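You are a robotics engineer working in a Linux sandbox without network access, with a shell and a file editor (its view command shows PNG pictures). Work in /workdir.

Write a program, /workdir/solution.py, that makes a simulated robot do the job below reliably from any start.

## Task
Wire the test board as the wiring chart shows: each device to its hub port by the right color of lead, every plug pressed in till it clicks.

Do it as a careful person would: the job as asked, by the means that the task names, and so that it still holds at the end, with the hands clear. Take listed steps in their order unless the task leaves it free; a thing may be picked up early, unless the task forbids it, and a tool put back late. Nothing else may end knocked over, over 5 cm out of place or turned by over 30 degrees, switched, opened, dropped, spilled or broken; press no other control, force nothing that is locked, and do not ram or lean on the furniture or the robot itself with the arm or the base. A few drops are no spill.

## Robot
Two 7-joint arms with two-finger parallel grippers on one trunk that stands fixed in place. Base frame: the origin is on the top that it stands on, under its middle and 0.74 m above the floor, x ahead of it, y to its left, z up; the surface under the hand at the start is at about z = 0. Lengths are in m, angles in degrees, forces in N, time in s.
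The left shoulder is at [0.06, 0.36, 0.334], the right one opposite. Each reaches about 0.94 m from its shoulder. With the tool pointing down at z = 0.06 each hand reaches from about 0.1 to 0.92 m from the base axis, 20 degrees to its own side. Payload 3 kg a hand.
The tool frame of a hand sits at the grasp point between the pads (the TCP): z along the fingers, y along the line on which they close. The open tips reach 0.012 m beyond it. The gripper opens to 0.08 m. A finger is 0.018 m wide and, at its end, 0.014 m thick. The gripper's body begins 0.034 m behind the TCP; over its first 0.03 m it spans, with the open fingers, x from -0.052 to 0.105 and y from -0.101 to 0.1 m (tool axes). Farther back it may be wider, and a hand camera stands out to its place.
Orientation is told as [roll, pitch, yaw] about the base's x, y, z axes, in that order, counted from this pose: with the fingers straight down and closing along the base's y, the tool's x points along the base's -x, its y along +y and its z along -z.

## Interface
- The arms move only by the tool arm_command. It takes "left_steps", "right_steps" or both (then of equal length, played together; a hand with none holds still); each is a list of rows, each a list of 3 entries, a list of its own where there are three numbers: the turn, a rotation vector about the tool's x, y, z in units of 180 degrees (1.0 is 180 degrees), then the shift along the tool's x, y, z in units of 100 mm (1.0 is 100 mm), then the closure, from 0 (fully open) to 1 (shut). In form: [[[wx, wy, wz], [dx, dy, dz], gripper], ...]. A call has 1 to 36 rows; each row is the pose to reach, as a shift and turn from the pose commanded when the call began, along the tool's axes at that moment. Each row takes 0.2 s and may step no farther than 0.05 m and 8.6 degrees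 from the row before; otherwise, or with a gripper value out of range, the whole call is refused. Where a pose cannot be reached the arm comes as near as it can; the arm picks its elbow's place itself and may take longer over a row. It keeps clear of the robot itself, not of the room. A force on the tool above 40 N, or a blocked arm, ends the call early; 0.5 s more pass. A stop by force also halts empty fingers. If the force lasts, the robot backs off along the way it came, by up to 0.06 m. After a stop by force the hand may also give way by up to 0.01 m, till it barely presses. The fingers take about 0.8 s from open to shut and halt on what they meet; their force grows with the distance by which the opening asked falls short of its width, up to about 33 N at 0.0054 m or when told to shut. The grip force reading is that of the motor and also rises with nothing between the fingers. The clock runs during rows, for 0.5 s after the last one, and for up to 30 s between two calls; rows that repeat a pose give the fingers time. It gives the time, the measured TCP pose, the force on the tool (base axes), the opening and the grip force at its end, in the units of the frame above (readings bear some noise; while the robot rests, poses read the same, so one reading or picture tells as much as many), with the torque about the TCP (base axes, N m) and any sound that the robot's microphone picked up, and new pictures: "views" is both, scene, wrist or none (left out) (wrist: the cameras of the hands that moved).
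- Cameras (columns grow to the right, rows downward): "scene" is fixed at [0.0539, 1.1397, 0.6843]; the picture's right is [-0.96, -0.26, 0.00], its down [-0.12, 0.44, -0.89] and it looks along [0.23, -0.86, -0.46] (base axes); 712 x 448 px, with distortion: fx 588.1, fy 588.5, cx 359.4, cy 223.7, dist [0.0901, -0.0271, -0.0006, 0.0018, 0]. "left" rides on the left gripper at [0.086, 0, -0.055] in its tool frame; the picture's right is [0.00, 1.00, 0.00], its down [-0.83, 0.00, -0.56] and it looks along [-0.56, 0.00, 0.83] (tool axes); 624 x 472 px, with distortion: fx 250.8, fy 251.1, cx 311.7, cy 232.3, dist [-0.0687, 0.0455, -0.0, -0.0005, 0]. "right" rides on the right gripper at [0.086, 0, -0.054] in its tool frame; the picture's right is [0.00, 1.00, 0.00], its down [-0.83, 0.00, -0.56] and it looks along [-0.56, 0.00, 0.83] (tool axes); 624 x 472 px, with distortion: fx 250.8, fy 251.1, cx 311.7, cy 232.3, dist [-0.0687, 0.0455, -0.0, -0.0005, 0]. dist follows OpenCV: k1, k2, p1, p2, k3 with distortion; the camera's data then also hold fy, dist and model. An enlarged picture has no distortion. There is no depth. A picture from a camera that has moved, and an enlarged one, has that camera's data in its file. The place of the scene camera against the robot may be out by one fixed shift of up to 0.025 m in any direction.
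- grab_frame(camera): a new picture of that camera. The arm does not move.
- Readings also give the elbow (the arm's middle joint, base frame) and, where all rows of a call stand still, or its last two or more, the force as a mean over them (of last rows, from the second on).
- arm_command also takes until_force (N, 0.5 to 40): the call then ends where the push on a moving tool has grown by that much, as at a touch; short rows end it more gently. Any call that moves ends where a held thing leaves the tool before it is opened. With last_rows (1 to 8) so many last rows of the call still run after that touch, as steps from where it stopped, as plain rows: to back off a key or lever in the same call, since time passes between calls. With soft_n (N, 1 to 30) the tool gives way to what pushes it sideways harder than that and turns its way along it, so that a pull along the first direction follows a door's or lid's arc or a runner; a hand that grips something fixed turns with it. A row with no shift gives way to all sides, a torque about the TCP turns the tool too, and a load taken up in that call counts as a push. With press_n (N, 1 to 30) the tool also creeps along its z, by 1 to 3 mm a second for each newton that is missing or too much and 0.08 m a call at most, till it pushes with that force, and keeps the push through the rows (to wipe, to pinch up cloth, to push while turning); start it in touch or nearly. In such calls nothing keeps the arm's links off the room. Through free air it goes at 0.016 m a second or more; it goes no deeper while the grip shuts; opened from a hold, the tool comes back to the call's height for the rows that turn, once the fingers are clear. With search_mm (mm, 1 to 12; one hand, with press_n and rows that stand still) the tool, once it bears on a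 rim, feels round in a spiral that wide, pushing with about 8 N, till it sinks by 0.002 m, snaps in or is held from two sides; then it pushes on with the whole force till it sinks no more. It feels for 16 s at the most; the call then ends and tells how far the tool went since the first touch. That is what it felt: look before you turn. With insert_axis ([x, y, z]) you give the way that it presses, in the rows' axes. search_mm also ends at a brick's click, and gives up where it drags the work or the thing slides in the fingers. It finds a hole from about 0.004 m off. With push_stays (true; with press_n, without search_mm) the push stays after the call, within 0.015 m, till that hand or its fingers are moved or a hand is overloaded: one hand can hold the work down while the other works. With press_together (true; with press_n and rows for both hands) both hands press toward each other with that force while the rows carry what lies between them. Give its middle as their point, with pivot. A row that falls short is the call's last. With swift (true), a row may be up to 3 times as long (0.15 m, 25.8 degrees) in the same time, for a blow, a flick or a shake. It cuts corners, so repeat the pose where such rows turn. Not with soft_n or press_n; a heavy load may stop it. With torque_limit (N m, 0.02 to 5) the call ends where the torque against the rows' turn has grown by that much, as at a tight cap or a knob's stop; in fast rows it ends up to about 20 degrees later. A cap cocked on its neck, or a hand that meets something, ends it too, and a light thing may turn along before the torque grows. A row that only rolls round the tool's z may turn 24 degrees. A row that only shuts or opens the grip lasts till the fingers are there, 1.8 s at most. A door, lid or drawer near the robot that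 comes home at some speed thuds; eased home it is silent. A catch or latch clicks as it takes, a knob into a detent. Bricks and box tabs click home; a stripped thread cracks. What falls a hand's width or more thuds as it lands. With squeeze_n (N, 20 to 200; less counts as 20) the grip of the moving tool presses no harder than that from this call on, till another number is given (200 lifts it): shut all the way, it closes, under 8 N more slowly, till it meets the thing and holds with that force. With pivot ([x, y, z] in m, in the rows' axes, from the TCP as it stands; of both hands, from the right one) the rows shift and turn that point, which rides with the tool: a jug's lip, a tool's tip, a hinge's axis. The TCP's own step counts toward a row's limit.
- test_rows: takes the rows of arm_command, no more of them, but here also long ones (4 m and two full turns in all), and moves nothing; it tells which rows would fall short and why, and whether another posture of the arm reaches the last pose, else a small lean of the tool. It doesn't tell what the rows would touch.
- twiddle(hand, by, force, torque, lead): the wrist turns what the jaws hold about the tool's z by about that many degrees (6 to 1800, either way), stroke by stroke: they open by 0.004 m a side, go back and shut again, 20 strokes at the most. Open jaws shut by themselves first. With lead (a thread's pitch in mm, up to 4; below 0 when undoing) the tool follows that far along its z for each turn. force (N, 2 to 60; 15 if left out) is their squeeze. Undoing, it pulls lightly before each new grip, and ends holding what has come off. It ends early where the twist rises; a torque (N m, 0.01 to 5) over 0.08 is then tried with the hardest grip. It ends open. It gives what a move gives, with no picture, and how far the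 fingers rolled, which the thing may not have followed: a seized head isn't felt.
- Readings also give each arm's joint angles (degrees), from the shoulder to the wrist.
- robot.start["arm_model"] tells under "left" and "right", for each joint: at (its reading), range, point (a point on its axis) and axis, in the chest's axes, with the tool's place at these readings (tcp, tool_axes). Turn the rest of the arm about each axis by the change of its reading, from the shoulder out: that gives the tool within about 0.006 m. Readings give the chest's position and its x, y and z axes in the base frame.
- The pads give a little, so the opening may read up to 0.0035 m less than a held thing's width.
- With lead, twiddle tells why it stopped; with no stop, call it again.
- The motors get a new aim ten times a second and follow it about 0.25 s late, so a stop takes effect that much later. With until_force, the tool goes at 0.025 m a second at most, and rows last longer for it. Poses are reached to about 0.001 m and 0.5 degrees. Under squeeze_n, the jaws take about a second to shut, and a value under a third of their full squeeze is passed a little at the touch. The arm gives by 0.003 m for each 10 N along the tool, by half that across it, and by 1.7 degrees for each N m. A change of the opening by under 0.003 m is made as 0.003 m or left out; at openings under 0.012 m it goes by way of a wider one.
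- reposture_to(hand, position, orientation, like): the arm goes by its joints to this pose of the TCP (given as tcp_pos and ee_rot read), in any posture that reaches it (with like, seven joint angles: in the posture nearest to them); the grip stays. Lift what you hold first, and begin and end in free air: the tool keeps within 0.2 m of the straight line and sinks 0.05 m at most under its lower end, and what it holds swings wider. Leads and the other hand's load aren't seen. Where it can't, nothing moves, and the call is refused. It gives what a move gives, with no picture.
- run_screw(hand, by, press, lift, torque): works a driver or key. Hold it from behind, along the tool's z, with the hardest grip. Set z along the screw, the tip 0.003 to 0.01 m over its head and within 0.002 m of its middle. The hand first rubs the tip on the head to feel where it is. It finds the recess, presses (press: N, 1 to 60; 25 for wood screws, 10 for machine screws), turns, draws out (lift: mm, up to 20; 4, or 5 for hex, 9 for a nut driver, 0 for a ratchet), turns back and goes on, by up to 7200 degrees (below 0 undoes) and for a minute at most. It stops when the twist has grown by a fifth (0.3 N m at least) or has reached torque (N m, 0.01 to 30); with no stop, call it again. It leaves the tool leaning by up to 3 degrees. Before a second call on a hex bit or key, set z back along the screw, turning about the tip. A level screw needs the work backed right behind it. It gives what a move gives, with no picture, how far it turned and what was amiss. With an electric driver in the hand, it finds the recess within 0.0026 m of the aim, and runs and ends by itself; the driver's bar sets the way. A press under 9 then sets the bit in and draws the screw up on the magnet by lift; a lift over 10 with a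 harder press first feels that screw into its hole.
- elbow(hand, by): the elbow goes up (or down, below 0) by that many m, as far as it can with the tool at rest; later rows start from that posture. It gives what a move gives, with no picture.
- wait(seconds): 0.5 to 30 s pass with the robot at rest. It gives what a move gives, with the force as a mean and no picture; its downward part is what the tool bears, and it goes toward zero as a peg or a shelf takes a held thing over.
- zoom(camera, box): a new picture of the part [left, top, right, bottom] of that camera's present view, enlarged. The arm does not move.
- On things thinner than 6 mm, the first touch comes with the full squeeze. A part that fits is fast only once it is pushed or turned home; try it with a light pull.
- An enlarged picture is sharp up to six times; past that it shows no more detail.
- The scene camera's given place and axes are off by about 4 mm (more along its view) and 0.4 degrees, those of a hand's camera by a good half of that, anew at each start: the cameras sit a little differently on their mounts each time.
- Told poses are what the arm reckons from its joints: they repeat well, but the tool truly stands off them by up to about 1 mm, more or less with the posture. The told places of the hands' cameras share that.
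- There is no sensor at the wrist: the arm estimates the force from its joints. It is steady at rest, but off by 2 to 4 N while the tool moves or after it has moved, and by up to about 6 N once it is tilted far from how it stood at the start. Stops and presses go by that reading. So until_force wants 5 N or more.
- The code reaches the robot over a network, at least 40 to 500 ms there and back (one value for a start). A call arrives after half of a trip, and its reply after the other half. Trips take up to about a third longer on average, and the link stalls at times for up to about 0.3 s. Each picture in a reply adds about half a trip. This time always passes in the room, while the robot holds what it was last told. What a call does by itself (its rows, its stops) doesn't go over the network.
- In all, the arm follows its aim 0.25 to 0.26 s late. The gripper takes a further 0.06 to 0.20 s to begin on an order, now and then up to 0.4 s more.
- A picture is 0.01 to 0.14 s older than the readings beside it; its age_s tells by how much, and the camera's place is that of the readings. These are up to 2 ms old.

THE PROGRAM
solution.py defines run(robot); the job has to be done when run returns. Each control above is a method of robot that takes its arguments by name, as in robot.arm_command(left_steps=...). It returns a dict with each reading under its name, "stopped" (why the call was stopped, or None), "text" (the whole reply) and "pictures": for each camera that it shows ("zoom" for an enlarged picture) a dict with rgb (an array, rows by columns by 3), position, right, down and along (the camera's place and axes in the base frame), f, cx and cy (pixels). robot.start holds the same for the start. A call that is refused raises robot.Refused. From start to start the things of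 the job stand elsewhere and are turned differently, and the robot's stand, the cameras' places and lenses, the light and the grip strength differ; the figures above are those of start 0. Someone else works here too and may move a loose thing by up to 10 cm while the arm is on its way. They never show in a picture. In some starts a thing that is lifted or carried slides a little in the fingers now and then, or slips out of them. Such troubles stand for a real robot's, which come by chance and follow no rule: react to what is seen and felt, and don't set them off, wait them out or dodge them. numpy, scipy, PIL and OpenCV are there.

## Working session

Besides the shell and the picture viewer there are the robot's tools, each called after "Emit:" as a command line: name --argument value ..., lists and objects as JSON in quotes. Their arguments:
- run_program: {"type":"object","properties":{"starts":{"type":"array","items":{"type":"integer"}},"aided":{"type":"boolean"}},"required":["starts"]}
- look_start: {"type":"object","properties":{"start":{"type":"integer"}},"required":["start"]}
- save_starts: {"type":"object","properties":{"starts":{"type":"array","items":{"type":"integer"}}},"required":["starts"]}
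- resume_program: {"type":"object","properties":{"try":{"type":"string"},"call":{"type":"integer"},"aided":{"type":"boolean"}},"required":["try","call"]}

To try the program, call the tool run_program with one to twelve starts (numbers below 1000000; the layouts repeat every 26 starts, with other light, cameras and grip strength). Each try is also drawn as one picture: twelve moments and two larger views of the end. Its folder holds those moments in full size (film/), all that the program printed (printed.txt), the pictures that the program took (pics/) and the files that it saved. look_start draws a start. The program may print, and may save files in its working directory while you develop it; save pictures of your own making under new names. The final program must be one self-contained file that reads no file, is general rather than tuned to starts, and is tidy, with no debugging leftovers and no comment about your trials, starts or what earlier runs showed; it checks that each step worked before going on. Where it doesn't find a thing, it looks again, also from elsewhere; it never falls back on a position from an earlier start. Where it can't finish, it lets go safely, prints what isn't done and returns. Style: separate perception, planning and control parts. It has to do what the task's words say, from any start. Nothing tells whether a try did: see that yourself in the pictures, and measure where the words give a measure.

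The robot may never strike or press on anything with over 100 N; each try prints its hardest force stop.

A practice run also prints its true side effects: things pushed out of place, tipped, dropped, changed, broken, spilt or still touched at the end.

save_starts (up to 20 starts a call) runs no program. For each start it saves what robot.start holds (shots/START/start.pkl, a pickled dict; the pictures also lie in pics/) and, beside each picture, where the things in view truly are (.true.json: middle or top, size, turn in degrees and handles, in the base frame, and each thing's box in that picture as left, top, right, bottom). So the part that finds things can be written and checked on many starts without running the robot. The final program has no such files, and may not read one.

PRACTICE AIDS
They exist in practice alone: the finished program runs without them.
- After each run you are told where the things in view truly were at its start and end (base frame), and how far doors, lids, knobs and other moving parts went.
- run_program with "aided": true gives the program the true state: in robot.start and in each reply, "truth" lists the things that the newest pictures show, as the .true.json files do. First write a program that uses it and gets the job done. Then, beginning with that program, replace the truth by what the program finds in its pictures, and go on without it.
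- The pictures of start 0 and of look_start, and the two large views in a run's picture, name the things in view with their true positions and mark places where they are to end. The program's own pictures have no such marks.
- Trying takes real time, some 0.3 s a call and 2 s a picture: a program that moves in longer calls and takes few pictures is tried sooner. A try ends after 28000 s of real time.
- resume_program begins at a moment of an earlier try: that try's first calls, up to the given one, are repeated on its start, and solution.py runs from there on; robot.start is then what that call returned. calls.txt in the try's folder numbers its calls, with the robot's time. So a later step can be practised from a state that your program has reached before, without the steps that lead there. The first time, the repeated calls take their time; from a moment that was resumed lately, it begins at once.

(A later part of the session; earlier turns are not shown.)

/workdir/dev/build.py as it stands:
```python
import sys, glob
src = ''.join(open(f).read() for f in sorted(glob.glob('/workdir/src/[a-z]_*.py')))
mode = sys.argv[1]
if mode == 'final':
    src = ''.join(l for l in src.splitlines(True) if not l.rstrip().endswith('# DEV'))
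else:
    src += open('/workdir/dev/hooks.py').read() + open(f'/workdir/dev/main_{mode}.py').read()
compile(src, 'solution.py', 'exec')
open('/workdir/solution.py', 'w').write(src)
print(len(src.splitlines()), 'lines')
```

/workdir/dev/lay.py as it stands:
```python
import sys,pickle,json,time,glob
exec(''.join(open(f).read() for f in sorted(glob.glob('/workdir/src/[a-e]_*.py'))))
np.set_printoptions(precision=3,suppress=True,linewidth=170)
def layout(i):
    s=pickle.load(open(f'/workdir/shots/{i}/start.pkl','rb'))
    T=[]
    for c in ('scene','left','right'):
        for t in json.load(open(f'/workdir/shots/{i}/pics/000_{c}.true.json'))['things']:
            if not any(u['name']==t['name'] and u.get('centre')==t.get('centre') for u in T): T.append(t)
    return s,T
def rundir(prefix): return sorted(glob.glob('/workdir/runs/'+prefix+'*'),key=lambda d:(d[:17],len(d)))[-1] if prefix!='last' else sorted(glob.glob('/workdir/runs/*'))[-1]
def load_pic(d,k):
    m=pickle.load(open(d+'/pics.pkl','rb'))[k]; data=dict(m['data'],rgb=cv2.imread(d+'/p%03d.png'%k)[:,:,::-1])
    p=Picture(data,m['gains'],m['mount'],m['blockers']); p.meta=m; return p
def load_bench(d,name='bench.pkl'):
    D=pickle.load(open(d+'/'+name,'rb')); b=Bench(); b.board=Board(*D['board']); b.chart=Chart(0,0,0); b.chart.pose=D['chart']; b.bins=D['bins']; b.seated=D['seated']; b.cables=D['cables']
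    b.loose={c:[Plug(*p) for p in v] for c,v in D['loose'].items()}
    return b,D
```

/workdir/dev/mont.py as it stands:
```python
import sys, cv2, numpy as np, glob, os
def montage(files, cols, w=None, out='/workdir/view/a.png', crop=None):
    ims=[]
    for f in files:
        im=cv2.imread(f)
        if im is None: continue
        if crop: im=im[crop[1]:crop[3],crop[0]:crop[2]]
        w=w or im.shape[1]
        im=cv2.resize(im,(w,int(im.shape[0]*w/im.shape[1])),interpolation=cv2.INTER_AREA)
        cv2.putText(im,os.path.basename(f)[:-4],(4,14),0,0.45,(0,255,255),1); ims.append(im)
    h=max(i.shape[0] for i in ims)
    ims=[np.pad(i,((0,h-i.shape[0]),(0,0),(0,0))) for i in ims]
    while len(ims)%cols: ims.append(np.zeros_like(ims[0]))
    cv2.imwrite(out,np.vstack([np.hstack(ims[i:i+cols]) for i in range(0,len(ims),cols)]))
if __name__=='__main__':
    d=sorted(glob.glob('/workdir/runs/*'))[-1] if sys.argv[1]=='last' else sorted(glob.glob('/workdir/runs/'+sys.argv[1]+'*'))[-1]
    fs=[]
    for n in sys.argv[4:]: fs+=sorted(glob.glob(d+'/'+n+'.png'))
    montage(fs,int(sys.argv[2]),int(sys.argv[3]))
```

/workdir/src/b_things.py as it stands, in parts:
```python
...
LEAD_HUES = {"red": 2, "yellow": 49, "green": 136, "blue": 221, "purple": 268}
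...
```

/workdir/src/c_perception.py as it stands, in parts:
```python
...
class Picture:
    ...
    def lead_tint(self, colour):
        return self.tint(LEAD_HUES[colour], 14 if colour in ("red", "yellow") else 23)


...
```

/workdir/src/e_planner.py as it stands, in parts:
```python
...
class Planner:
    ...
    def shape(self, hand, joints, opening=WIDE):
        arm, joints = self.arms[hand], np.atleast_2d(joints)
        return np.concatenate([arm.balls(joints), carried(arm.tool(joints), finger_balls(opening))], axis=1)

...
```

```bash
cd /workdir; ls runs/025_start8; python3 dev/mont.py 025 2 624 p005 p006; cat runs/025_start8/log.txt | cut -c1-200
```

```text
bench.pkl
calls.txt
film
film.png
log.txt
p000.png
p001.png
p002.png
p003.png
p004.png
p005.png
p006.png
pics
pics.pkl
printed.txt
solution.py
step000.pkl
step021.pkl
STEP call 0 t190 blue {'left': (array([11.4, -0.2,  3.2]), array([1.  , 0.01, 0.01]))} {0: 'blue'}
1 t192 arm r [0.261, 0.078, 0.1533] [63, 6, 2, 142, 1, 31, 5] F [2.9, 0.5, 0.4] gap 0.0363   
2 t194 rep r [0.347, -0.255, 0.3622] [19, -47, 1, 155, 1, 71, -10] F [1.0, 2.0, 1.0] gap 0.0363   
3 t197 rep r [0.2798, -0.5672, 0.5567] [-42, -42, 0, 124, 0, 99, -43] F [-0.9, 1.2, 0.7] gap 0.0363   
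4 t198 rep r [0.273, -0.5882, 0.5698] [-44, -40, -2, 120, -1, 100, -44] F [1.4, 1.5, 3.9] gap 0.0363   
5 t201 rep l [0.3633, 0.088, 0.2487] [21, -6, 3, 143, 47, 73, -86] F [-2.4, 0.6, -0.9] gap 0.0139   
6 t202 rep l [0.3652, 0.0805, 0.2521] [22, -7, 4, 143, 47, 71, -81] F [-1.9, 2.4, -2.1] gap 0.0139   
7 t204 rep r [0.337, -0.2753, 0.4217] [-9, -49, -1, 152, 39, 89, 28] F [0.3, 0.5, 1.9] gap 0.0363   
8 t206 rep r [0.3931, 0.0008, 0.2904] [28, -5, 1, 142, 78, 66, 88] F [-0.8, 1.3, 2.7] gap 0.0363   
    pic 0 right call 10
    pic 1 left call 12
    held left blue m0.70 tip [13.6 -0.9  1.9] axis [0.999 0.009 0.034] err [-1.1  2.3  0.6] tilt 63/63.4
13 t214 arm r [0.3845, 0.0235, 0.2815] [30, -3, 4, 141, 79, 62, 89] F [1.5, 0.2, 2.3] gap 0.0363   
14 t217 arm r [0.3713, 0.0607, 0.2627] [32, 1, 7, 139, 85, 58, 87] F [1.7, -3.0, 2.7] gap 0.0363 {'until_force': 10}  
15 t218 arm r [0.3717, 0.0597, 0.2622] [32, 1, 6, 139, 85, 59, 86] F [2.7, -2.2, 2.0] gap 0.0139   
16 t220 arm l [0.3651, 0.081, 0.2524] [22, -7, 4, 142, 47, 71, -80] F [-0.6, 0.9, -0.4] gap 0.0357   
17 t221 arm l [0.4059, 0.1223, 0.3082] [18, -8, 0, 135, 40, 81, -79] F [0.3, 1.6, -1.4] gap 0.0357   
    pic 2 left call 19
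    pic 3 right call 21
    held right blue m0.77 tip [ 0.3 -0.8 37.5] axis [-0.023  0.     1.   ] err [0.1 1.7 0.5] tilt 63/62.8
STEP call 21 t224 blue {'right': (array([ 0.3, -0.8, 37.5]), array([-0.02,  0.  ,  1.  ]))} {0: 'blue'}
22 t231 rep l [0.3216, 0.4131, 0.4722] [-23, -47, -1, 138, 15, 99, -56] F [-1.9, 1.7, -1.7] gap 0.0357   
23 t232 rep l [0.2724, 0.5885, 0.5703] [-45, -40, -2, 120, -1, 100, -44] F [-0.7, 0.4, -0.4] gap 0.0357   
24 t236 rep r [0.3463, 0.0261, 0.1785] [46, 5, 3, 138, 30, 44, -6] F [1.5, 1.2, 1.5] gap 0.0139   
25 t239 rep r [0.3296, 0.0019, 0.1207] [50, 7, 3, 147, -4, 26, -78] F [3.3, 1.0, 2.7] gap 0.0139   
26 t240 arm r [0.3299, 0.0011, 0.0937] [50, 12, 3, 146, -5, 22, -78] F [1.4, 1.0, 3.7] gap 0.0139   
    pic 4 right call 28
    held right blue m0.86 tip [ 1.2 -0.  36.8] axis [0.022 0.002 1.   ] err [ 0.4 -0.4  0.4] tilt 1/2.5
29 t242 arm r [0.3322, 0.0013, 0.0753] [47, 15, 5, 146, -1, 19, -82] F [1.7, -0.5, 2.3] gap 0.0139   
30 t244 arm r [0.3321, 0.0008, 0.0665] [47, 16, 5, 146, -1, 17, -82] F [1.9, 0.0, 1.1] gap 0.0139 {'until_force': 6} stopped in row 5 (right hand): the force on the tool changed by as much as was aske
    touch 0.0063
31 t246 arm r [0.332, 0.0008, 0.0594] [48, 18, 5, 146, -2, 16, -81] F [0.3, -2.6, 14.1] gap 0.0139   heard: snap
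    pressed -0.0008 [0.3, -2.6, 14.1] snap
32 t248 arm r [0.3321, 0.0008, 0.0598] [47, 18, 5, 146, -2, 16, -81] F [0.8, 1.3, 3.4] gap 0.0239   
33 t249 arm r [0.3325, -0.0003, 0.155] [45, 2, 7, 147, 2, 31, -84] F [0.7, -0.1, 2.8] gap 0.0239   
34 t252 rep r [0.3735, -0.3498, 0.402] [0, -46, 2, 148, 1, 77, -53] F [-0.5, 0.7, 1.5] gap 0.0239   
35 t254 rep r [0.2724, -0.5886, 0.57] [-45, -40, -1, 120, -1, 100, -44] F [3.7, 0.8, 0.3] gap 0.0239   
36 t256 rep l [0.3046, 0.2682, 0.4855] [16, -50, -1, 138, 6, 97, 16] F [-1.9, 1.4, -2.7] gap 0.0357   
37 t259 rep l [0.3298, 0.0208, 0.4208] [45, -16, 2, 122, 11, 85, 44] F [-3.0, 0.1, -1.6] gap 0.0357   
    pic 5 left call 39
40 t263 rep l [0.2996, 0.3217, 0.4999] [3, -53, 1, 137, 6, 100, 4] F [0.6, 0.9, -1.8] gap 0.0357   
41 t265 rep l [0.2729, 0.5878, 0.5703] [-44, -40, -2, 120, -1, 100, -44] F [-0.9, 2.4, -1.6] gap 0.0357   
42 t267 rep r [0.3052, -0.2685, 0.4853] [15, -50, 0, 138, 6, 97, 16] F [-2.0, 0.6, 2.0] gap 0.0239   
43 t270 rep r [0.3298, -0.0205, 0.4199] [44, -16, 2, 122, 11, 85, 44] F [0.2, 1.2, 2.6] gap 0.0239   
    pic 6 right call 45
46 t273 rep r [0.2992, -0.3227, 0.5002] [3, -53, 1, 137, 6, 101, 4] F [2.8, 1.5, 1.6] gap 0.0239   
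47 t276 rep r [0.2727, -0.5879, 0.57] [-45, -40, -1, 120, -1, 100, -44] F [0.2, 0.3, 2.4] gap 0.0239   
```

View /workdir/view/a.png

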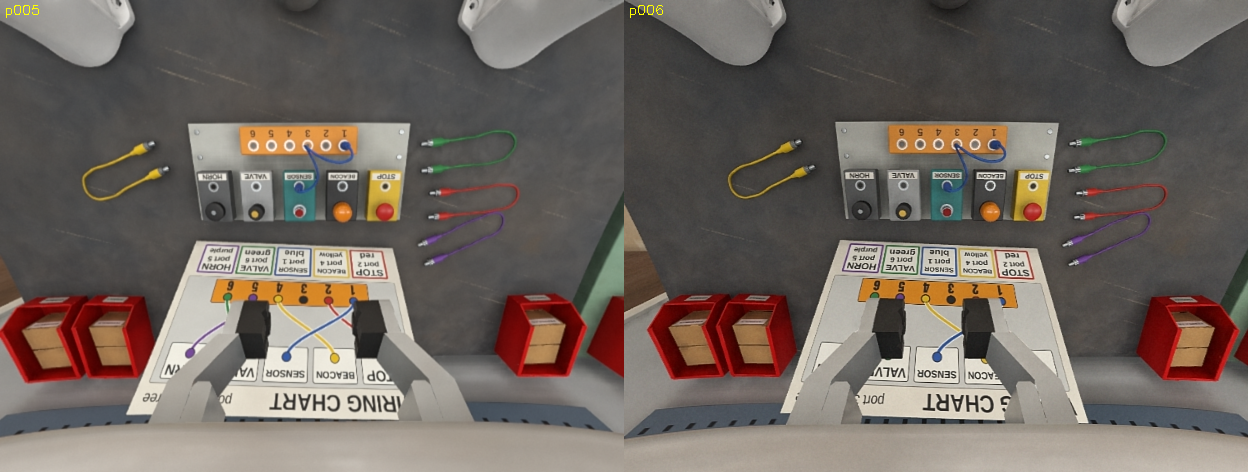

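```bash
cd /workdir; ls runs/025_start8/film; python3 - <<'E'
import cv2,glob
a=cv2.imread('runs/025_start8/p005.png')[100:240,230:420]
a=cv2.resize(a,None,fx=4,fy=4,interpolation=cv2.INTER_CUBIC)
fs=sorted(glob.glob('runs/025_start8/film/*'))
b=cv2.imread(fs[-1]); print(b.shape, fs[-3:])
b=cv2.resize(b,(int(b.shape[1]*a.shape[0]/b.shape[0]),a.shape[0]))
import numpy as np
cv2.imwrite('view/a.png',np.hstack([a,b]))
E
```

```text
00_131s.png
01_140s.png
02_160s.png
03_178s.png
04_187s.png
05_198s.png
06_208s.png
07_220s.png
08_232s.png
09_260s.png
10_276s.png
11_276s.png
(400, 640, 3) ['runs/025_start8/film/09_260s.png', 'runs/025_start8/film/10_276s.png', 'runs/025_start8/film/11_276s.png']
```

View /workdir/view/a.png

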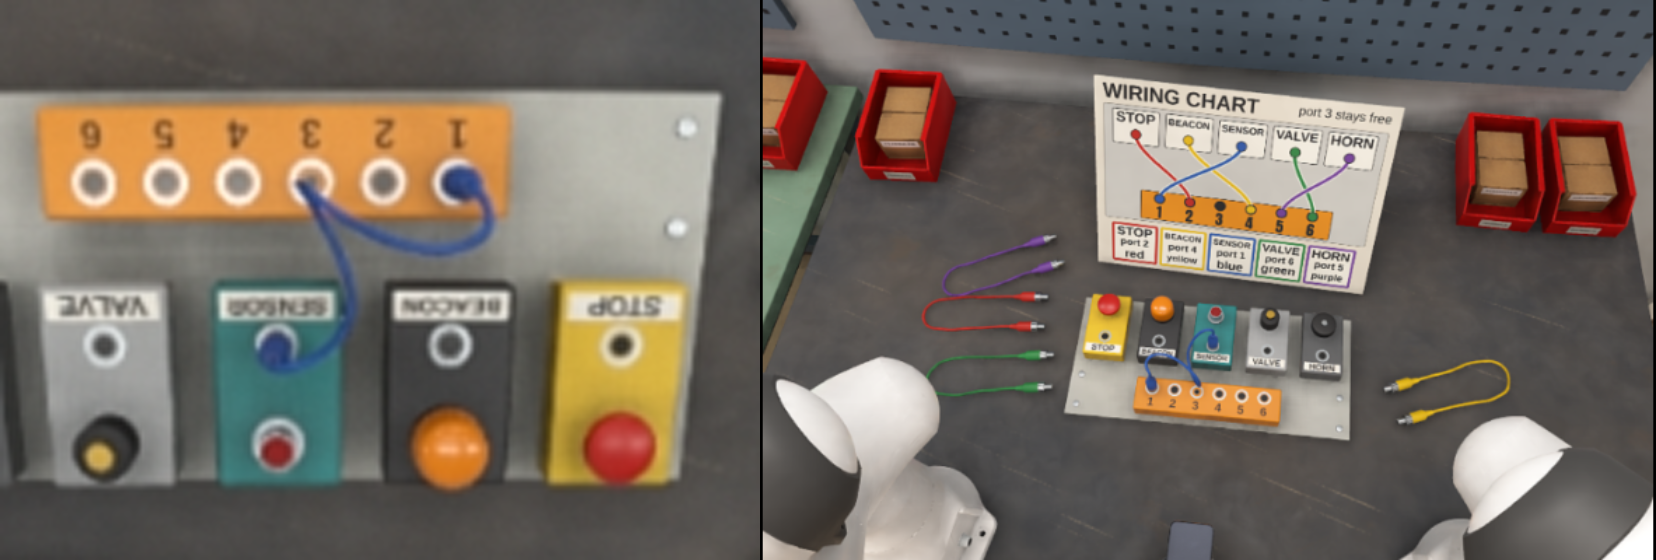

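```bash
cd /workdir; python3 dev/build.py full
```

```text
1774 lines
```

Emit:
run_program --starts '[8,1,6,9]' --aided true

```text
start 8: the program ran to its end; ended at 162 s after 96 calls; force stops 0; side effects: tb green lead a is still touched; tb green lead is still touched; picture: runs/026_start8/film.png
truly, at the start (base frame, m): red lead middle [0.362, 0.384, 0.004]; red plug middle [0.347, 0.285, 0.008], turned -175.0 degrees; red plug middle [0.397, 0.29, 0.008], turned 6.0 degrees; yellow lead middle [0.322, -0.376, 0.004]; yellow plug middle [0.262, -0.296, 0.008], turned 22.0 degrees; yellow plug middle [0.309, -0.277, 0.008], turned -158.0 degrees; blue lead middle [0.446, -0.399, 0.004]; blue plug middle [0.413, -0.304, 0.008], turned -176.0 degrees; blue plug middle [0.463, -0.3, 0.008], turned 5.0 degrees; green lead middle [0.264, 0.354, 0.004]; green plug middle [0.253, 0.255, 0.008], turned -172.0 degrees; green plug middle [0.303, 0.262, 0.008], turned 8.0 degrees; purple lead middle [0.432, 0.373, 0.004]; purple plug middle [0.451, 0.274, 0.008], turned 26.0 degrees; purple plug middle [0.496, 0.296, 0.008], turned -154.0 degrees; wiring chart middle [0.557, -0.017, 0.133], turned -92.0 degrees
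truly, at the end (base frame, m): red lead middle [0.366, 0.384, 0.004]; red plug middle [0.368, 0.287, 0.008], turned 12.0 degrees; red plug middle [0.397, 0.29, 0.008], turned 3.0 degrees; yellow lead middle [0.322, -0.376, 0.004]; yellow plug middle [0.262, -0.296, 0.008], turned 22.0 degrees; yellow plug middle [0.309, -0.277, 0.008], turned -158.0 degrees; blue lead middle [0.446, -0.399, 0.004]; blue plug middle [0.413, -0.304, 0.008], turned -176.0 degrees; blue plug middle [0.463, -0.3, 0.008], turned 5.0 degrees; green lead middle [0.324, -0.179, 0.372]; green plug middle [0.304, -0.155, 0.452], turned -57.0 degrees; green plug middle [0.312, -0.188, 0.206], turned 97.0 degrees; purple lead middle [0.432, 0.373, 0.004]; purple plug middle [0.451, 0.274, 0.008], turned 26.0 degrees; wiring chart middle [0.557, -0.017, 0.133], turned -92.0 degrees; parts bin middle [0.675, -0.43, 0.038], turned -92.0 degrees
Not done: the hanging green plug is not to be seen
calls 95 pics 23 cpu 27 seated 0

start 1: the program ran to its end; ended at 261 s after 147 calls; force stops 0; side effects: none; picture: runs/026_start1/film.png
truly, at the start (base frame, m): red lead middle [0.352, 0.412, 0.004]; red plug middle [0.344, 0.312, 0.008], turned -171.0 degrees; red plug middle [0.393, 0.321, 0.008], turned -171.0 degrees; yellow lead middle [0.306, -0.359, 0.004]; yellow plug middle [0.278, -0.263, 0.008], turned 2.0 degrees; yellow plug middle [0.327, -0.261, 0.008], turned -178.0 degrees; blue lead middle [0.483, -0.372, 0.004]; blue plug middle [0.419, -0.296, 0.008], turned -156.0 degrees; blue plug middle [0.464, -0.274, 0.008], turned 26.0 degrees; green lead middle [0.263, 0.338, 0.004]; green plug middle [0.225, 0.246, 0.008], turned -37.0 degrees; purple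 lead middle [0.44, 0.397, 0.004]; purple plug middle [0.457, 0.298, 0.008], turned 24.0 degrees; purple plug middle [0.502, 0.319, 0.008], turned -156.0 degrees; wiring chart middle [0.653, 0.041, 0.133], turned -87.0 degrees; parts carton middle [0.687, 0.55, 0.032], turned -85.0 degrees
truly, at the end (base frame, m): red lead middle [0.352, 0.412, 0.004]; red plug middle [0.344, 0.312, 0.008], turned -171.0 degrees; red plug middle [0.393, 0.321, 0.008], turned -171.0 degrees; yellow lead middle [0.306, -0.359, 0.004]; yellow plug middle [0.278, -0.263, 0.008], turned 2.0 degrees; yellow plug middle [0.327, -0.261, 0.008], turned -178.0 degrees; blue lead middle [0.283, 0.034, 0.077]; blue plug middle [0.333, -0.001, 0.05], turned -61.0 degrees; blue plug middle [0.26, 0.081, 0.051], turned -122.0 degrees; green lead middle [0.263, 0.338, 0.004]; green plug middle [0.185, 0.276, 0.008], turned 143.0 degrees; green plug middle [0.225, 0.246, 0.008], turned -37.0 degrees; purple lead middle [0.44, 0.397, 0.004]; purple plug middle [0.457, 0.298, 0.008], turned 24.0 degrees; purple plug middle [0.502, 0.319, 0.008], turned -156.0 degrees; wiring chart middle [0.653, 0.041, 0.133], turned -87.0 degrees
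Not done: the purple plug is not where the right hand can pick it up
calls 147 pics 29 cpu 51 seated 2

start 6: the program ran to its end; ended at 169 s after 97 calls; force stops 0; side effects: tb green lead b is still touched; tb green lead is still touched; picture: runs/026_start6/film.png
truly, at the start (base frame, m): red lead middle [0.345, 0.416, 0.004]; red plug middle [0.333, 0.317, 0.008], turned -173.0 degrees; red plug middle [0.383, 0.323, 0.008], turned -173.0 degrees; yellow lead middle [0.254, -0.417, 0.004]; yellow plug middle [0.24, -0.318, 0.008], turned -7.0 degrees; yellow plug middle [0.29, -0.324, 0.008], turned 173.0 degrees; blue lead middle [0.51, -0.381, 0.004]; blue plug middle [0.431, -0.319, 0.008], turned -144.0 degrees; blue plug middle [0.471, -0.288, 0.008], turned 38.0 degrees; green plug middle [0.255, 0.261, 0.008], turned 10.0 degrees; purple lead middle [0.575, 0.365, 0.004]; purple plug middle [0.516, 0.284, 0.008], turned -22.0 degrees; purple plug middle [0.562, 0.266, 0.008], turned 158.0 degrees; wiring chart middle [0.633, -0.04, 0.133], turned -85.0 degrees; parts carton middle [0.687, 0.55, 0.032], turned -85.0 degrees; parts bin middle [0.675, 0.55, 0.038], turned -87.0 degrees
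truly, at the end (base frame, m): red lead middle [0.345, 0.416, 0.004]; red plug middle [0.333, 0.317, 0.008], turned -173.0 degrees; red plug middle [0.383, 0.323, 0.008], turned -173.0 degrees; yellow lead middle [0.254, -0.417, 0.004]; yellow plug middle [0.24, -0.318, 0.008], turned -7.0 degrees; yellow plug middle [0.29, -0.324, 0.008], turned 173.0 degrees; blue lead middle [0.51, -0.381, 0.004]; blue plug middle [0.431, -0.319, 0.008], turned -144.0 degrees; blue plug middle [0.471, -0.288, 0.008], turned 38.0 degrees; green lead middle [0.312, -0.194, 0.373]; green plug middle [0.323, -0.194, 0.206], turned 129.0 degrees; green plug middle [0.306, -0.162, 0.453], turned -59.0 degrees; purple lead middle [0.575, 0.365, 0.004]; purple plug middle [0.516, 0.284, 0.008], turned -22.0 degrees; wiring chart middle [0.633, -0.04, 0.133], turned -85.0 degrees; parts bin middle [0.675, -0.43, 0.038], turned -92.0 degrees
Not done: the hanging green plug is not to be seen
calls 96 pics 23 cpu 32 seated 0

start 9: the program ran to its end; ended at 396 s after 208 calls; force stops 0; side effects: tb purple lead a is still touched; tb purple lead b is still touched; tb purple lead is still touched; picture: runs/026_start9/film.png
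truly, at the start (base frame, m): red lead middle [0.375, 0.364, 0.004]; red plug middle [0.339, 0.271, 0.008], turned 173.0 degrees; red plug middle [0.389, 0.265, 0.008], turned 173.0 degrees; yellow lead middle [0.261, -0.382, 0.004]; yellow plug middle [0.196, -0.306, 0.008], turned 26.0 degrees; yellow plug middle [0.241, -0.284, 0.008], turned -154.0 degrees; blue lead middle [0.488, -0.39, 0.004]; blue plug middle [0.427, -0.312, 0.008], turned -157.0 degrees; blue plug middle [0.472, -0.291, 0.008], turned 24.0 degrees; green lead middle [0.237, 0.326, 0.004]; green plug middle [0.159, 0.263, 0.008], turned 143.0 degrees; green plug middle [0.199, 0.233, 0.008], turned -36.0 degrees; purple lead middle [0.443, 0.347, 0.004]; purple plug middle [0.429, 0.248, 0.008], turned 7.0 degrees; purple plug middle [0.479, 0.254, 0.008], turned -174.0 degrees; wiring chart middle [0.628, 0.096, 0.133], turned -95.0 degrees
truly, at the end (base frame, m): red lead middle [0.378, 0.364, 0.004]; red plug middle [0.339, 0.271, 0.008], turned 173.0 degrees; red plug middle [0.389, 0.264, 0.008], turned 174.0 degrees; yellow lead middle [0.261, -0.382, 0.004]; yellow plug middle [0.196, -0.306, 0.008], turned 26.0 degrees; yellow plug middle [0.241, -0.284, 0.008], turned -154.0 degrees; blue lead middle [0.316, 0.069, 0.086]; blue plug middle [0.26, 0.08, 0.05], turned -121.0 degrees; blue plug middle [0.332, 0.0, 0.05], turned -35.0 degrees; green lead middle [0.237, 0.326, 0.004]; green plug middle [0.159, 0.263, 0.008], turned 143.0 degrees; green plug middle [0.199, 0.233, 0.008], turned -36.0 degrees; purple lead middle [0.331, -0.15, 0.368]; purple plug middle [0.308, -0.13, 0.451], turned -60.0 degrees; purple plug middle [0.325, -0.161, 0.198], turned 118.0 degrees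; wiring chart middle [0.628, 0.096, 0.133], turned -95.0 degrees
Not done: the purple plug cannot be made out in the right hand
calls 208 pics 45 cpu 57 seated 2
```

```bash
cd /workdir; for d in runs/026_*; do echo $d; ls -l --time-style=full-iso $d/p000.png $d/log.txt $d/film.png | awk '{print $7,$9}'; done; tail -32 runs/026_start8/log.txt | cut -c1-190
```

```text
runs/026_start1
00:00:00.000000000 runs/026_start1/film.png
02:10:50.565708385 runs/026_start1/log.txt
02:01:59.009685965 runs/026_start1/p000.png
runs/026_start6
00:00:00.000000000 runs/026_start6/film.png
02:07:08.405699015 runs/026_start6/log.txt
02:01:54.925685793 runs/026_start6/p000.png
runs/026_start8
00:00:00.000000000 runs/026_start8/film.png
02:06:59.801698652 runs/026_start8/log.txt
02:01:55.237685806 runs/026_start8/p000.png
runs/026_start9
00:00:00.000000000 runs/026_start9/film.png
02:15:08.133719249 runs/026_start9/log.txt
02:01:58.261685934 runs/026_start9/p000.png
    held right green m0.76 tip [11.   0.2  6.8] axis [ 0.998 -0.     0.07 ] err [0.2 0.3 1.4] tilt 90/85.9
STEP call 58 t98 green {'right': (array([11. ,  0.2,  6.8]), array([ 1.  , -0.  ,  0.07]))} {}
59 t103 rep r [0.3331, 0.2396, 0.2776] [46, 24, 24, 96, -12, 62, -23] F [1.1, -0.3, 3.4] gap 0.0139   
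60 t104 rep r [0.2565, 0.2398, 0.4101] [51, 14, 24, 90, -6, 77, -22] F [-0.2, -0.4, 0.5] gap 0.0139   
61 t107 rep r [0.32, 0.0597, 0.4797] [57, -32, 1, 143, 11, 28, -15] F [1.8, -0.9, 0.1] gap 0.0139   
62 t110 rep l [0.3282, 0.2552, 0.5491] [-2, -47, 0, 132, 33, 101, 48] F [-1.4, 1.3, 0.4] gap 0.0357   
63 t112 rep l [0.3498, 0.1247, 0.5402] [15, -34, 0, 129, 45, 94, 80] F [-0.4, 2.9, 0.1] gap 0.0357   
    pic 14 left call 65
    pic 15 right call 67
    held right green m0.80 tip [12.8  0.5  3.4] axis [ 0.997 -0.004 -0.072] err [-0.7 -1.3 -0.6] tilt 52/53.0
68 t116 arm l [0.3432, 0.1109, 0.5172] [16, -35, 0, 134, 52, 91, 77] F [-1.8, 1.5, 0.4] gap 0.0357   
69 t118 arm l [0.328, 0.0805, 0.4901] [17, -36, 4, 139, 55, 86, 77] F [-0.7, 4.0, -0.3] gap 0.0357 {'until_force': 10}  
70 t120 arm l [0.3289, 0.0801, 0.4899] [17, -36, 4, 139, 55, 86, 76] F [1.1, 3.4, -0.7] gap 0.0143   
71 t121 arm r [0.32, 0.0598, 0.4796] [57, -32, 1, 143, 11, 28, -16] F [1.5, 0.5, 0.2] gap 0.0357   
72 t123 arm r [0.2976, 0.012, 0.5405] [56, -42, 0, 142, 10, 40, -15] F [1.7, -0.1, 0.2] gap 0.0357   
    pic 16 right call 74
    pic 17 left call 76
    held left green m0.84 tip [ 1.4  0.7 36.2] axis [-0.035 -0.003  0.999] err [-1.6 -1.5  1. ] tilt 52/51.1
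STEP call 76 t125 green {'left': (array([ 1.4,  0.7, 36.2]), array([-0.04, -0.  ,  1.  ]))} {}
77 t128 arm r [0.2976, 0.0122, 0.5403] [56, -42, 0, 142, 10, 40, -15] F [1.6, 0.0, 0.4] gap 0.0738   
78 t131 rep r [0.3413, -0.4195, 0.5618] [-14, -53, 0, 131, 2, 90, -32] F [1.3, 0.9, 1.9] gap 0.0738   
79 t132 rep r [0.2728, -0.5885, 0.5702] [-45, -40, -2, 120, -1, 100, -44] F [-1.2, 3.2, 2.5] gap 0.0738   
80 t135 rep l [0.3077, -0.1276, 0.4652] [53, -1, 8, 100, 7, 84, 14] F [-1.1, -0.6, -0.2] gap 0.0143   
81 t136 rep l [0.3045, -0.1564, 0.461] [55, 3, 10, 95, 0, 84, 5] F [-0.9, -0.2, -0.7] gap 0.0143   
82 t138 rep r [0.3356, -0.3608, 0.3083] [-23, -12, -2, 144, 32, 106, -126] F [1.3, -1.1, 2.5] gap 0.0738   
83 t140 rep r [0.3634, -0.2579, 0.1891] [-13, 20, 0, 140, 49, 104, -164] F [0.5, -0.9, 1.9] gap 0.0738   
84 t141 arm r [0.3468, -0.2278, 0.1902] [-11, 17, 2, 144, 52, 101, -165] F [1.5, 0.6, 1.4] gap 0.0738   
    pic 18 right call 87
    pic 19 right call 89
    pic 20 right call 91
    pic 21 right call 93
    pic 22 right call 95
```

```bash
cd /workdir; python3 dev/mont.py 026_start8 3 500 p017 p018 p019 p020 p021 p022
```

```text
(no output)
```

View /workdir/view/a.png

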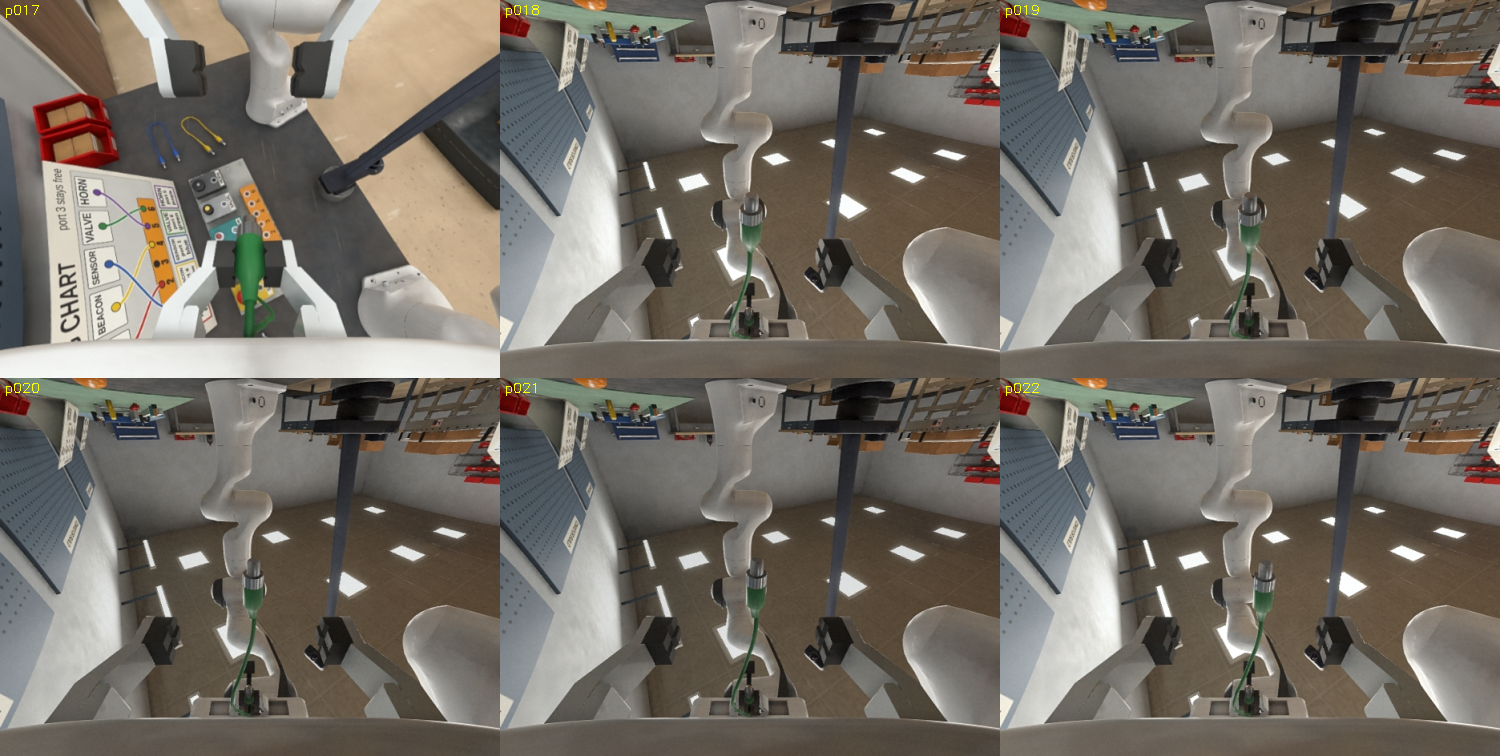

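```bash
cd /workdir; cat > /tmp/a.py <<'E'
exec(open('/workdir/dev/lay.py').read())
ims=[]
for d,k,c in (('runs/026_start8',18,'green'),('runs/026_start6',18,'green'),('runs/026_start9',44,'purple'),('runs/026_start9',43,'purple')):
    p=load_pic(d,k); t=p.lead_tint(c)
    print(d,p.meta['gains'],np.percentile(t[t>5],[50,75,90,99]))
    box=(slice(220,400),slice(240,400))
    a=cv2.resize(np.clip(p.rgb[box][:,:,::-1]*1.5,0,255).astype(np.uint8),None,fx=2.4,fy=2.4)
    b=cv2.resize(cv2.cvtColor(np.clip(t[box]*4,0,255).astype(np.uint8),cv2.COLOR_GRAY2BGR),None,fx=2.4,fy=2.4)
    ims.append(np.vstack([a,b]))
cv2.imwrite('view/a.png',np.hstack(ims))
E
python3 /tmp/a.py; tail -22 runs/026_start9/log.txt | cut -c1-190; tail -12 runs/026_start1/log.txt | cut -c1-190
```

```text
runs/026_start8 [1.043 1.071 1.108] [11.917 17.094 30.467 36.64 ]
runs/026_start6 [0.852 0.861 0.876] [10.157 19.558 29.067 34.13 ]
runs/026_start9 [1.073 0.999 0.907] [21.691 26.252 28.339 31.38 ]
runs/026_start9 [1.073 0.999 0.907] [32.798 39.957 43.799 47.779]
180 t346 arm r [0.3495, -0.2018, 0.1883] [-8, 18, 3, 144, 56, 100, -164] F [-0.8, 1.4, 2.2] gap 0.0737   
    pic 35 right call 183
    hanging purple m0.85 tip [ 7.7 10.9 18.1] axis [0.996 0.072 0.054] err [-8.3  8.9  9.4] tilt 3/5.2
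    pic 36 right call 185
    pic 37 right call 187
    hanging purple m0.81 tip [7.7 7.8 8. ] axis [0.996 0.08  0.039] err [-7.6  6.1  9.4] tilt 2/5.1
    pic 38 right call 189
    hanging purple m0.86 tip [13.4  1.1 16.6] axis [1.    0.004 0.03 ] err [-1.   5.1  4.8] tilt 4/1.7
190 t369 arm r [0.3161, -0.1565, 0.1908] [-5, 14, 7, 151, 63, 96, -165] F [-0.3, 2.1, -0.6] gap 0.0737   
191 t371 arm r [0.3162, -0.1562, 0.1907] [-5, 14, 7, 151, 63, 96, -165] F [-0.7, 3.0, 0.2] gap 0.0   
192 t373 arm r [0.3162, -0.1562, 0.1906] [-5, 14, 7, 151, 63, 96, -165] F [-0.6, 3.1, 0.0] gap 0.0737   
193 t374 arm r [0.3381, -0.1946, 0.1896] [-8, 16, 4, 146, 57, 99, -164] F [-1.5, 3.1, 0.5] gap 0.0737   
    pic 39 right call 196
    pic 40 right call 198
    pic 41 right call 200
    pic 42 right call 202
    pic 43 right call 204
    hanging purple m0.84 tip [ 8.5 -4.7  1.8] axis [0.997 0.041 0.063] err [-4.3  7.2 10. ] tilt 3/4.3
205 t392 arm r [0.3208, -0.1539, 0.1931] [-5, 14, 7, 150, 63, 96, -164] F [-1.0, 2.2, 0.5] gap 0.0737   
206 t394 arm r [0.3208, -0.154, 0.1931] [-5, 14, 7, 150, 63, 96, -164] F [-1.0, 2.1, 0.6] gap 0.0129   
    pic 44 right call 208
    held right purple m0.47 tip [ 9.2  0.3 -6.7] axis [ 0.976 -0.002 -0.22 ] err [-4.1  6.  11.7] tilt 2/12.7
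139 t240 arm r [0.3316, -0.0007, 0.0621] [51, 17, 1, 146, -13, 18, -70] F [0.4, 0.0, 0.9] gap 0.0138 {'press_n': 15, 'search_mm': 5} stopped in row 3 (right hand): it sank and bears again, o
    searched 0.0033 [ 0.0014 -0.0023  0.0033]
140 t241 arm r [0.3315, -0.0002, 0.0581] [51, 18, 1, 145, -13, 17, -70] F [-3.3, -2.8, 14.5] gap 0.0138   heard: snap
    pressed -0.0007 [-3.3, -2.8, 14.5] snap
141 t243 arm r [0.3313, -0.0, 0.0585] [51, 18, 1, 146, -13, 17, -70] F [-0.1, 1.2, 2.0] gap 0.024   
142 t245 arm r [0.3266, 0.0029, 0.1525] [49, 2, 5, 147, -7, 31, -75] F [0.6, 1.3, -1.9] gap 0.024   
STEP call 142 t245 blue {} {0: 'blue', 8: 'blue'}
    fetch ['1.0 purple right [0.453 0.302] 0', '1.9 green right [0.226 0.25 ] 0', '2.9 yellow left [ 0.327 -0.265] 0', '2.9 yellow left [ 0.278 -0.267] 0']
143 t256 arm r [0.3266, 0.0029, 0.1524] [49, 2, 5, 147, -7, 31, -75] F [0.7, 1.2, -1.9] gap 0.0359   
144 t258 rep r [0.4844, 0.2136, 0.1804] [51, 38, 3, 85, -3, 56, -64] F [1.0, -0.3, -1.3] gap 0.0359   
145 t259 rep r [0.4614, 0.2841, 0.1335] [57, 52, 2, 69, -2, 59, -56] F [0.2, -0.7, -0.8] gap 0.0359   
    pic 28 right call 147
```

View /workdir/view/a.png

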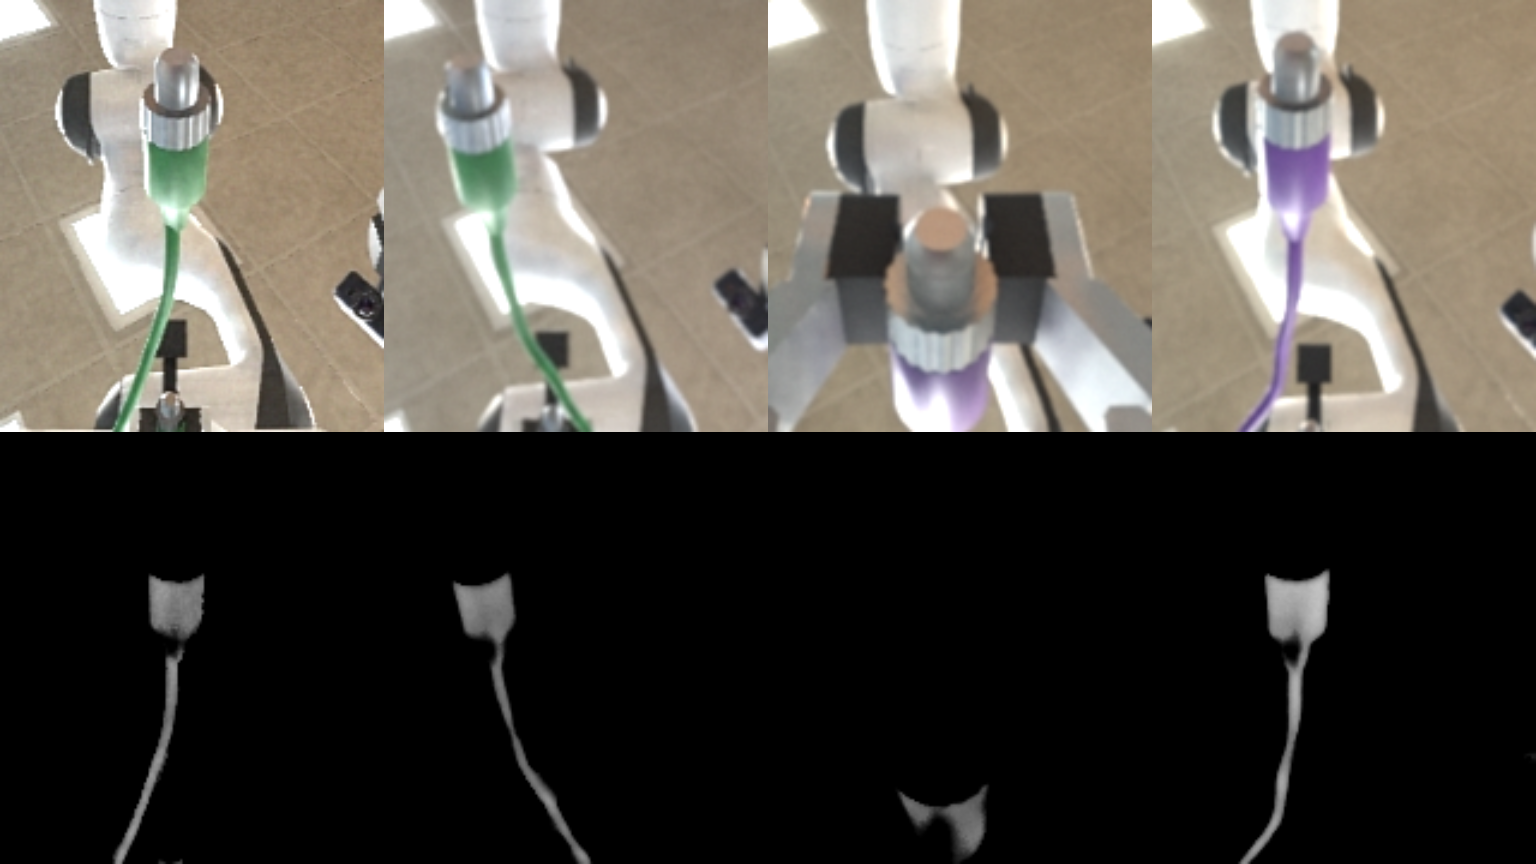

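```bash
cd /workdir; cat > /tmp/a.py <<'E'
exec(open('/workdir/dev/lay.py').read())
def tint2(p,hue,tol):
    found, sat, val = cv2.split(cv2.cvtColor(p.rgb, cv2.COLOR_RGB2HSV))
    off = np.abs((found - hue + 180) % 360 - 180)
    return sat*val*np.clip((tol - off) / 5, 0, 1)
ims=[]
for d,k,c in (('runs/026_start8',18,'green'),('runs/026_start6',18,'green'),('runs/026_start9',44,'purple'),('runs/026_start9',43,'purple'),('runs/026_start9',36,'purple'),('runs/026_start9',19,'blue')):
    p=load_pic(d,k); t=tint2(p,LEAD_HUES[c],35)
    box=(slice(220,400),slice(255,385))
    a=cv2.resize(np.clip(p.rgb[box][:,:,::-1],0,255).astype(np.uint8),None,fx=2,fy=2)
    b=cv2.resize(cv2.cvtColor(np.clip(t[box]*5,0,255).astype(np.uint8),cv2.COLOR_GRAY2BGR),None,fx=2,fy=2)
    ims.append(np.vstack([a,b]))
    h=cv2.cvtColor(p.rgb, cv2.COLOR_RGB2HSV); print('ceiling',np.median(h[240:260,380:400].reshape(-1,3),0))
cv2.imwrite('view/a.png',np.hstack(ims))
p=load_pic('runs/026_start9',43); print(p.rgb[295,300:325].round())
E
python3 /tmp/a.py; grep -h hanging runs/026*/log.txt runs/024*/log.txt
```

```text
ceiling [ 33.361   0.297 103.25 ]
ceiling [33.293  0.222 97.996]
ceiling [ 35.487   0.277 103.007]
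ceiling [ 34.968   0.28  107.299]
ceiling [34.743  0.282 99.788]
ceiling [ 37.088   0.228 102.37 ]
[[101.  85. 122.]
 [ 98.  81. 121.]
 [ 95.  77. 118.]
 [ 92.  74. 116.]
 [ 90.  71. 114.]
 [ 91.  71. 115.]
 [ 91.  71. 116.]
 [ 93.  72. 119.]
 [ 95.  72. 120.]
 [ 98.  74. 122.]
 [100.  77. 123.]
 [102.  81. 122.]
 [114.  96. 128.]
 [146. 131. 149.]
 [179. 168. 170.]
 [183. 174. 166.]
 [156. 147. 136.]
 [122. 114. 102.]
 [112. 101.  87.]
 [114. 102.  87.]
 [113. 102.  86.]
 [113. 102.  85.]
 [114. 102.  85.]
 [112. 101.  84.]
 [111. 101.  83.]]
    hanging blue m0.88 tip [14.  -3.7  6.1] axis [1.    0.013 0.028] err [ 0.7 -0.3 -0.9] tilt 3/1.8
    hanging blue m0.88 tip [12.2  2.4  1.2] axis [ 0.999 -0.019  0.037] err [-1.8  1.7  0.8] tilt 2/2.4
    hanging blue m0.89 tip [15.8 14.6  7.3] axis [0.998 0.064 0.02 ] err [ 1.6  2.9 -2.9] tilt 4/3.9
    hanging blue m0.90 tip [13.2 -7.3  4.4] axis [ 0.999 -0.039  0.026] err [0.9 0.3 0.3] tilt 3/2.7
    hanging blue m0.89 tip [12.4 -1.5  2.2] axis [ 0.999 -0.028  0.023] err [0.7 0.3 1.1] tilt 2/2.0
    hanging blue m0.91 tip [13.3 -2.9  3.8] axis [ 0.999 -0.037  0.028] err [-0.1 -0.3  0.2] tilt 3/2.6
    hanging purple m0.85 tip [ 7.7 10.9 18.1] axis [0.996 0.072 0.054] err [-8.3  8.9  9.4] tilt 3/5.2
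    hanging purple m0.81 tip [7.7 7.8 8. ] axis [0.996 0.08  0.039] err [-7.6  6.1  9.4] tilt 2/5.1
    hanging purple m0.86 tip [13.4  1.1 16.6] axis [1.    0.004 0.03 ] err [-1.   5.1  4.8] tilt 4/1.7
    hanging purple m0.84 tip [ 8.5 -4.7  1.8] axis [0.997 0.041 0.063] err [-4.3  7.2 10. ] tilt 3/4.3
    hanging blue m0.88 tip [12.9  9.2  4.7] axis [1.    0.006 0.02 ] err [-2.1  0.6 -0.4] tilt 3/1.2
    hanging blue m0.89 tip [12.2  5.6  3. ] axis [1.    0.02  0.014] err [-0.9 -1.   0.3] tilt 2/1.4
    hanging blue m0.91 tip [13.1  6.1 10.3] axis [1.    0.019 0.02 ] err [-0.9 -0.5  0.4] tilt 3/1.6
```

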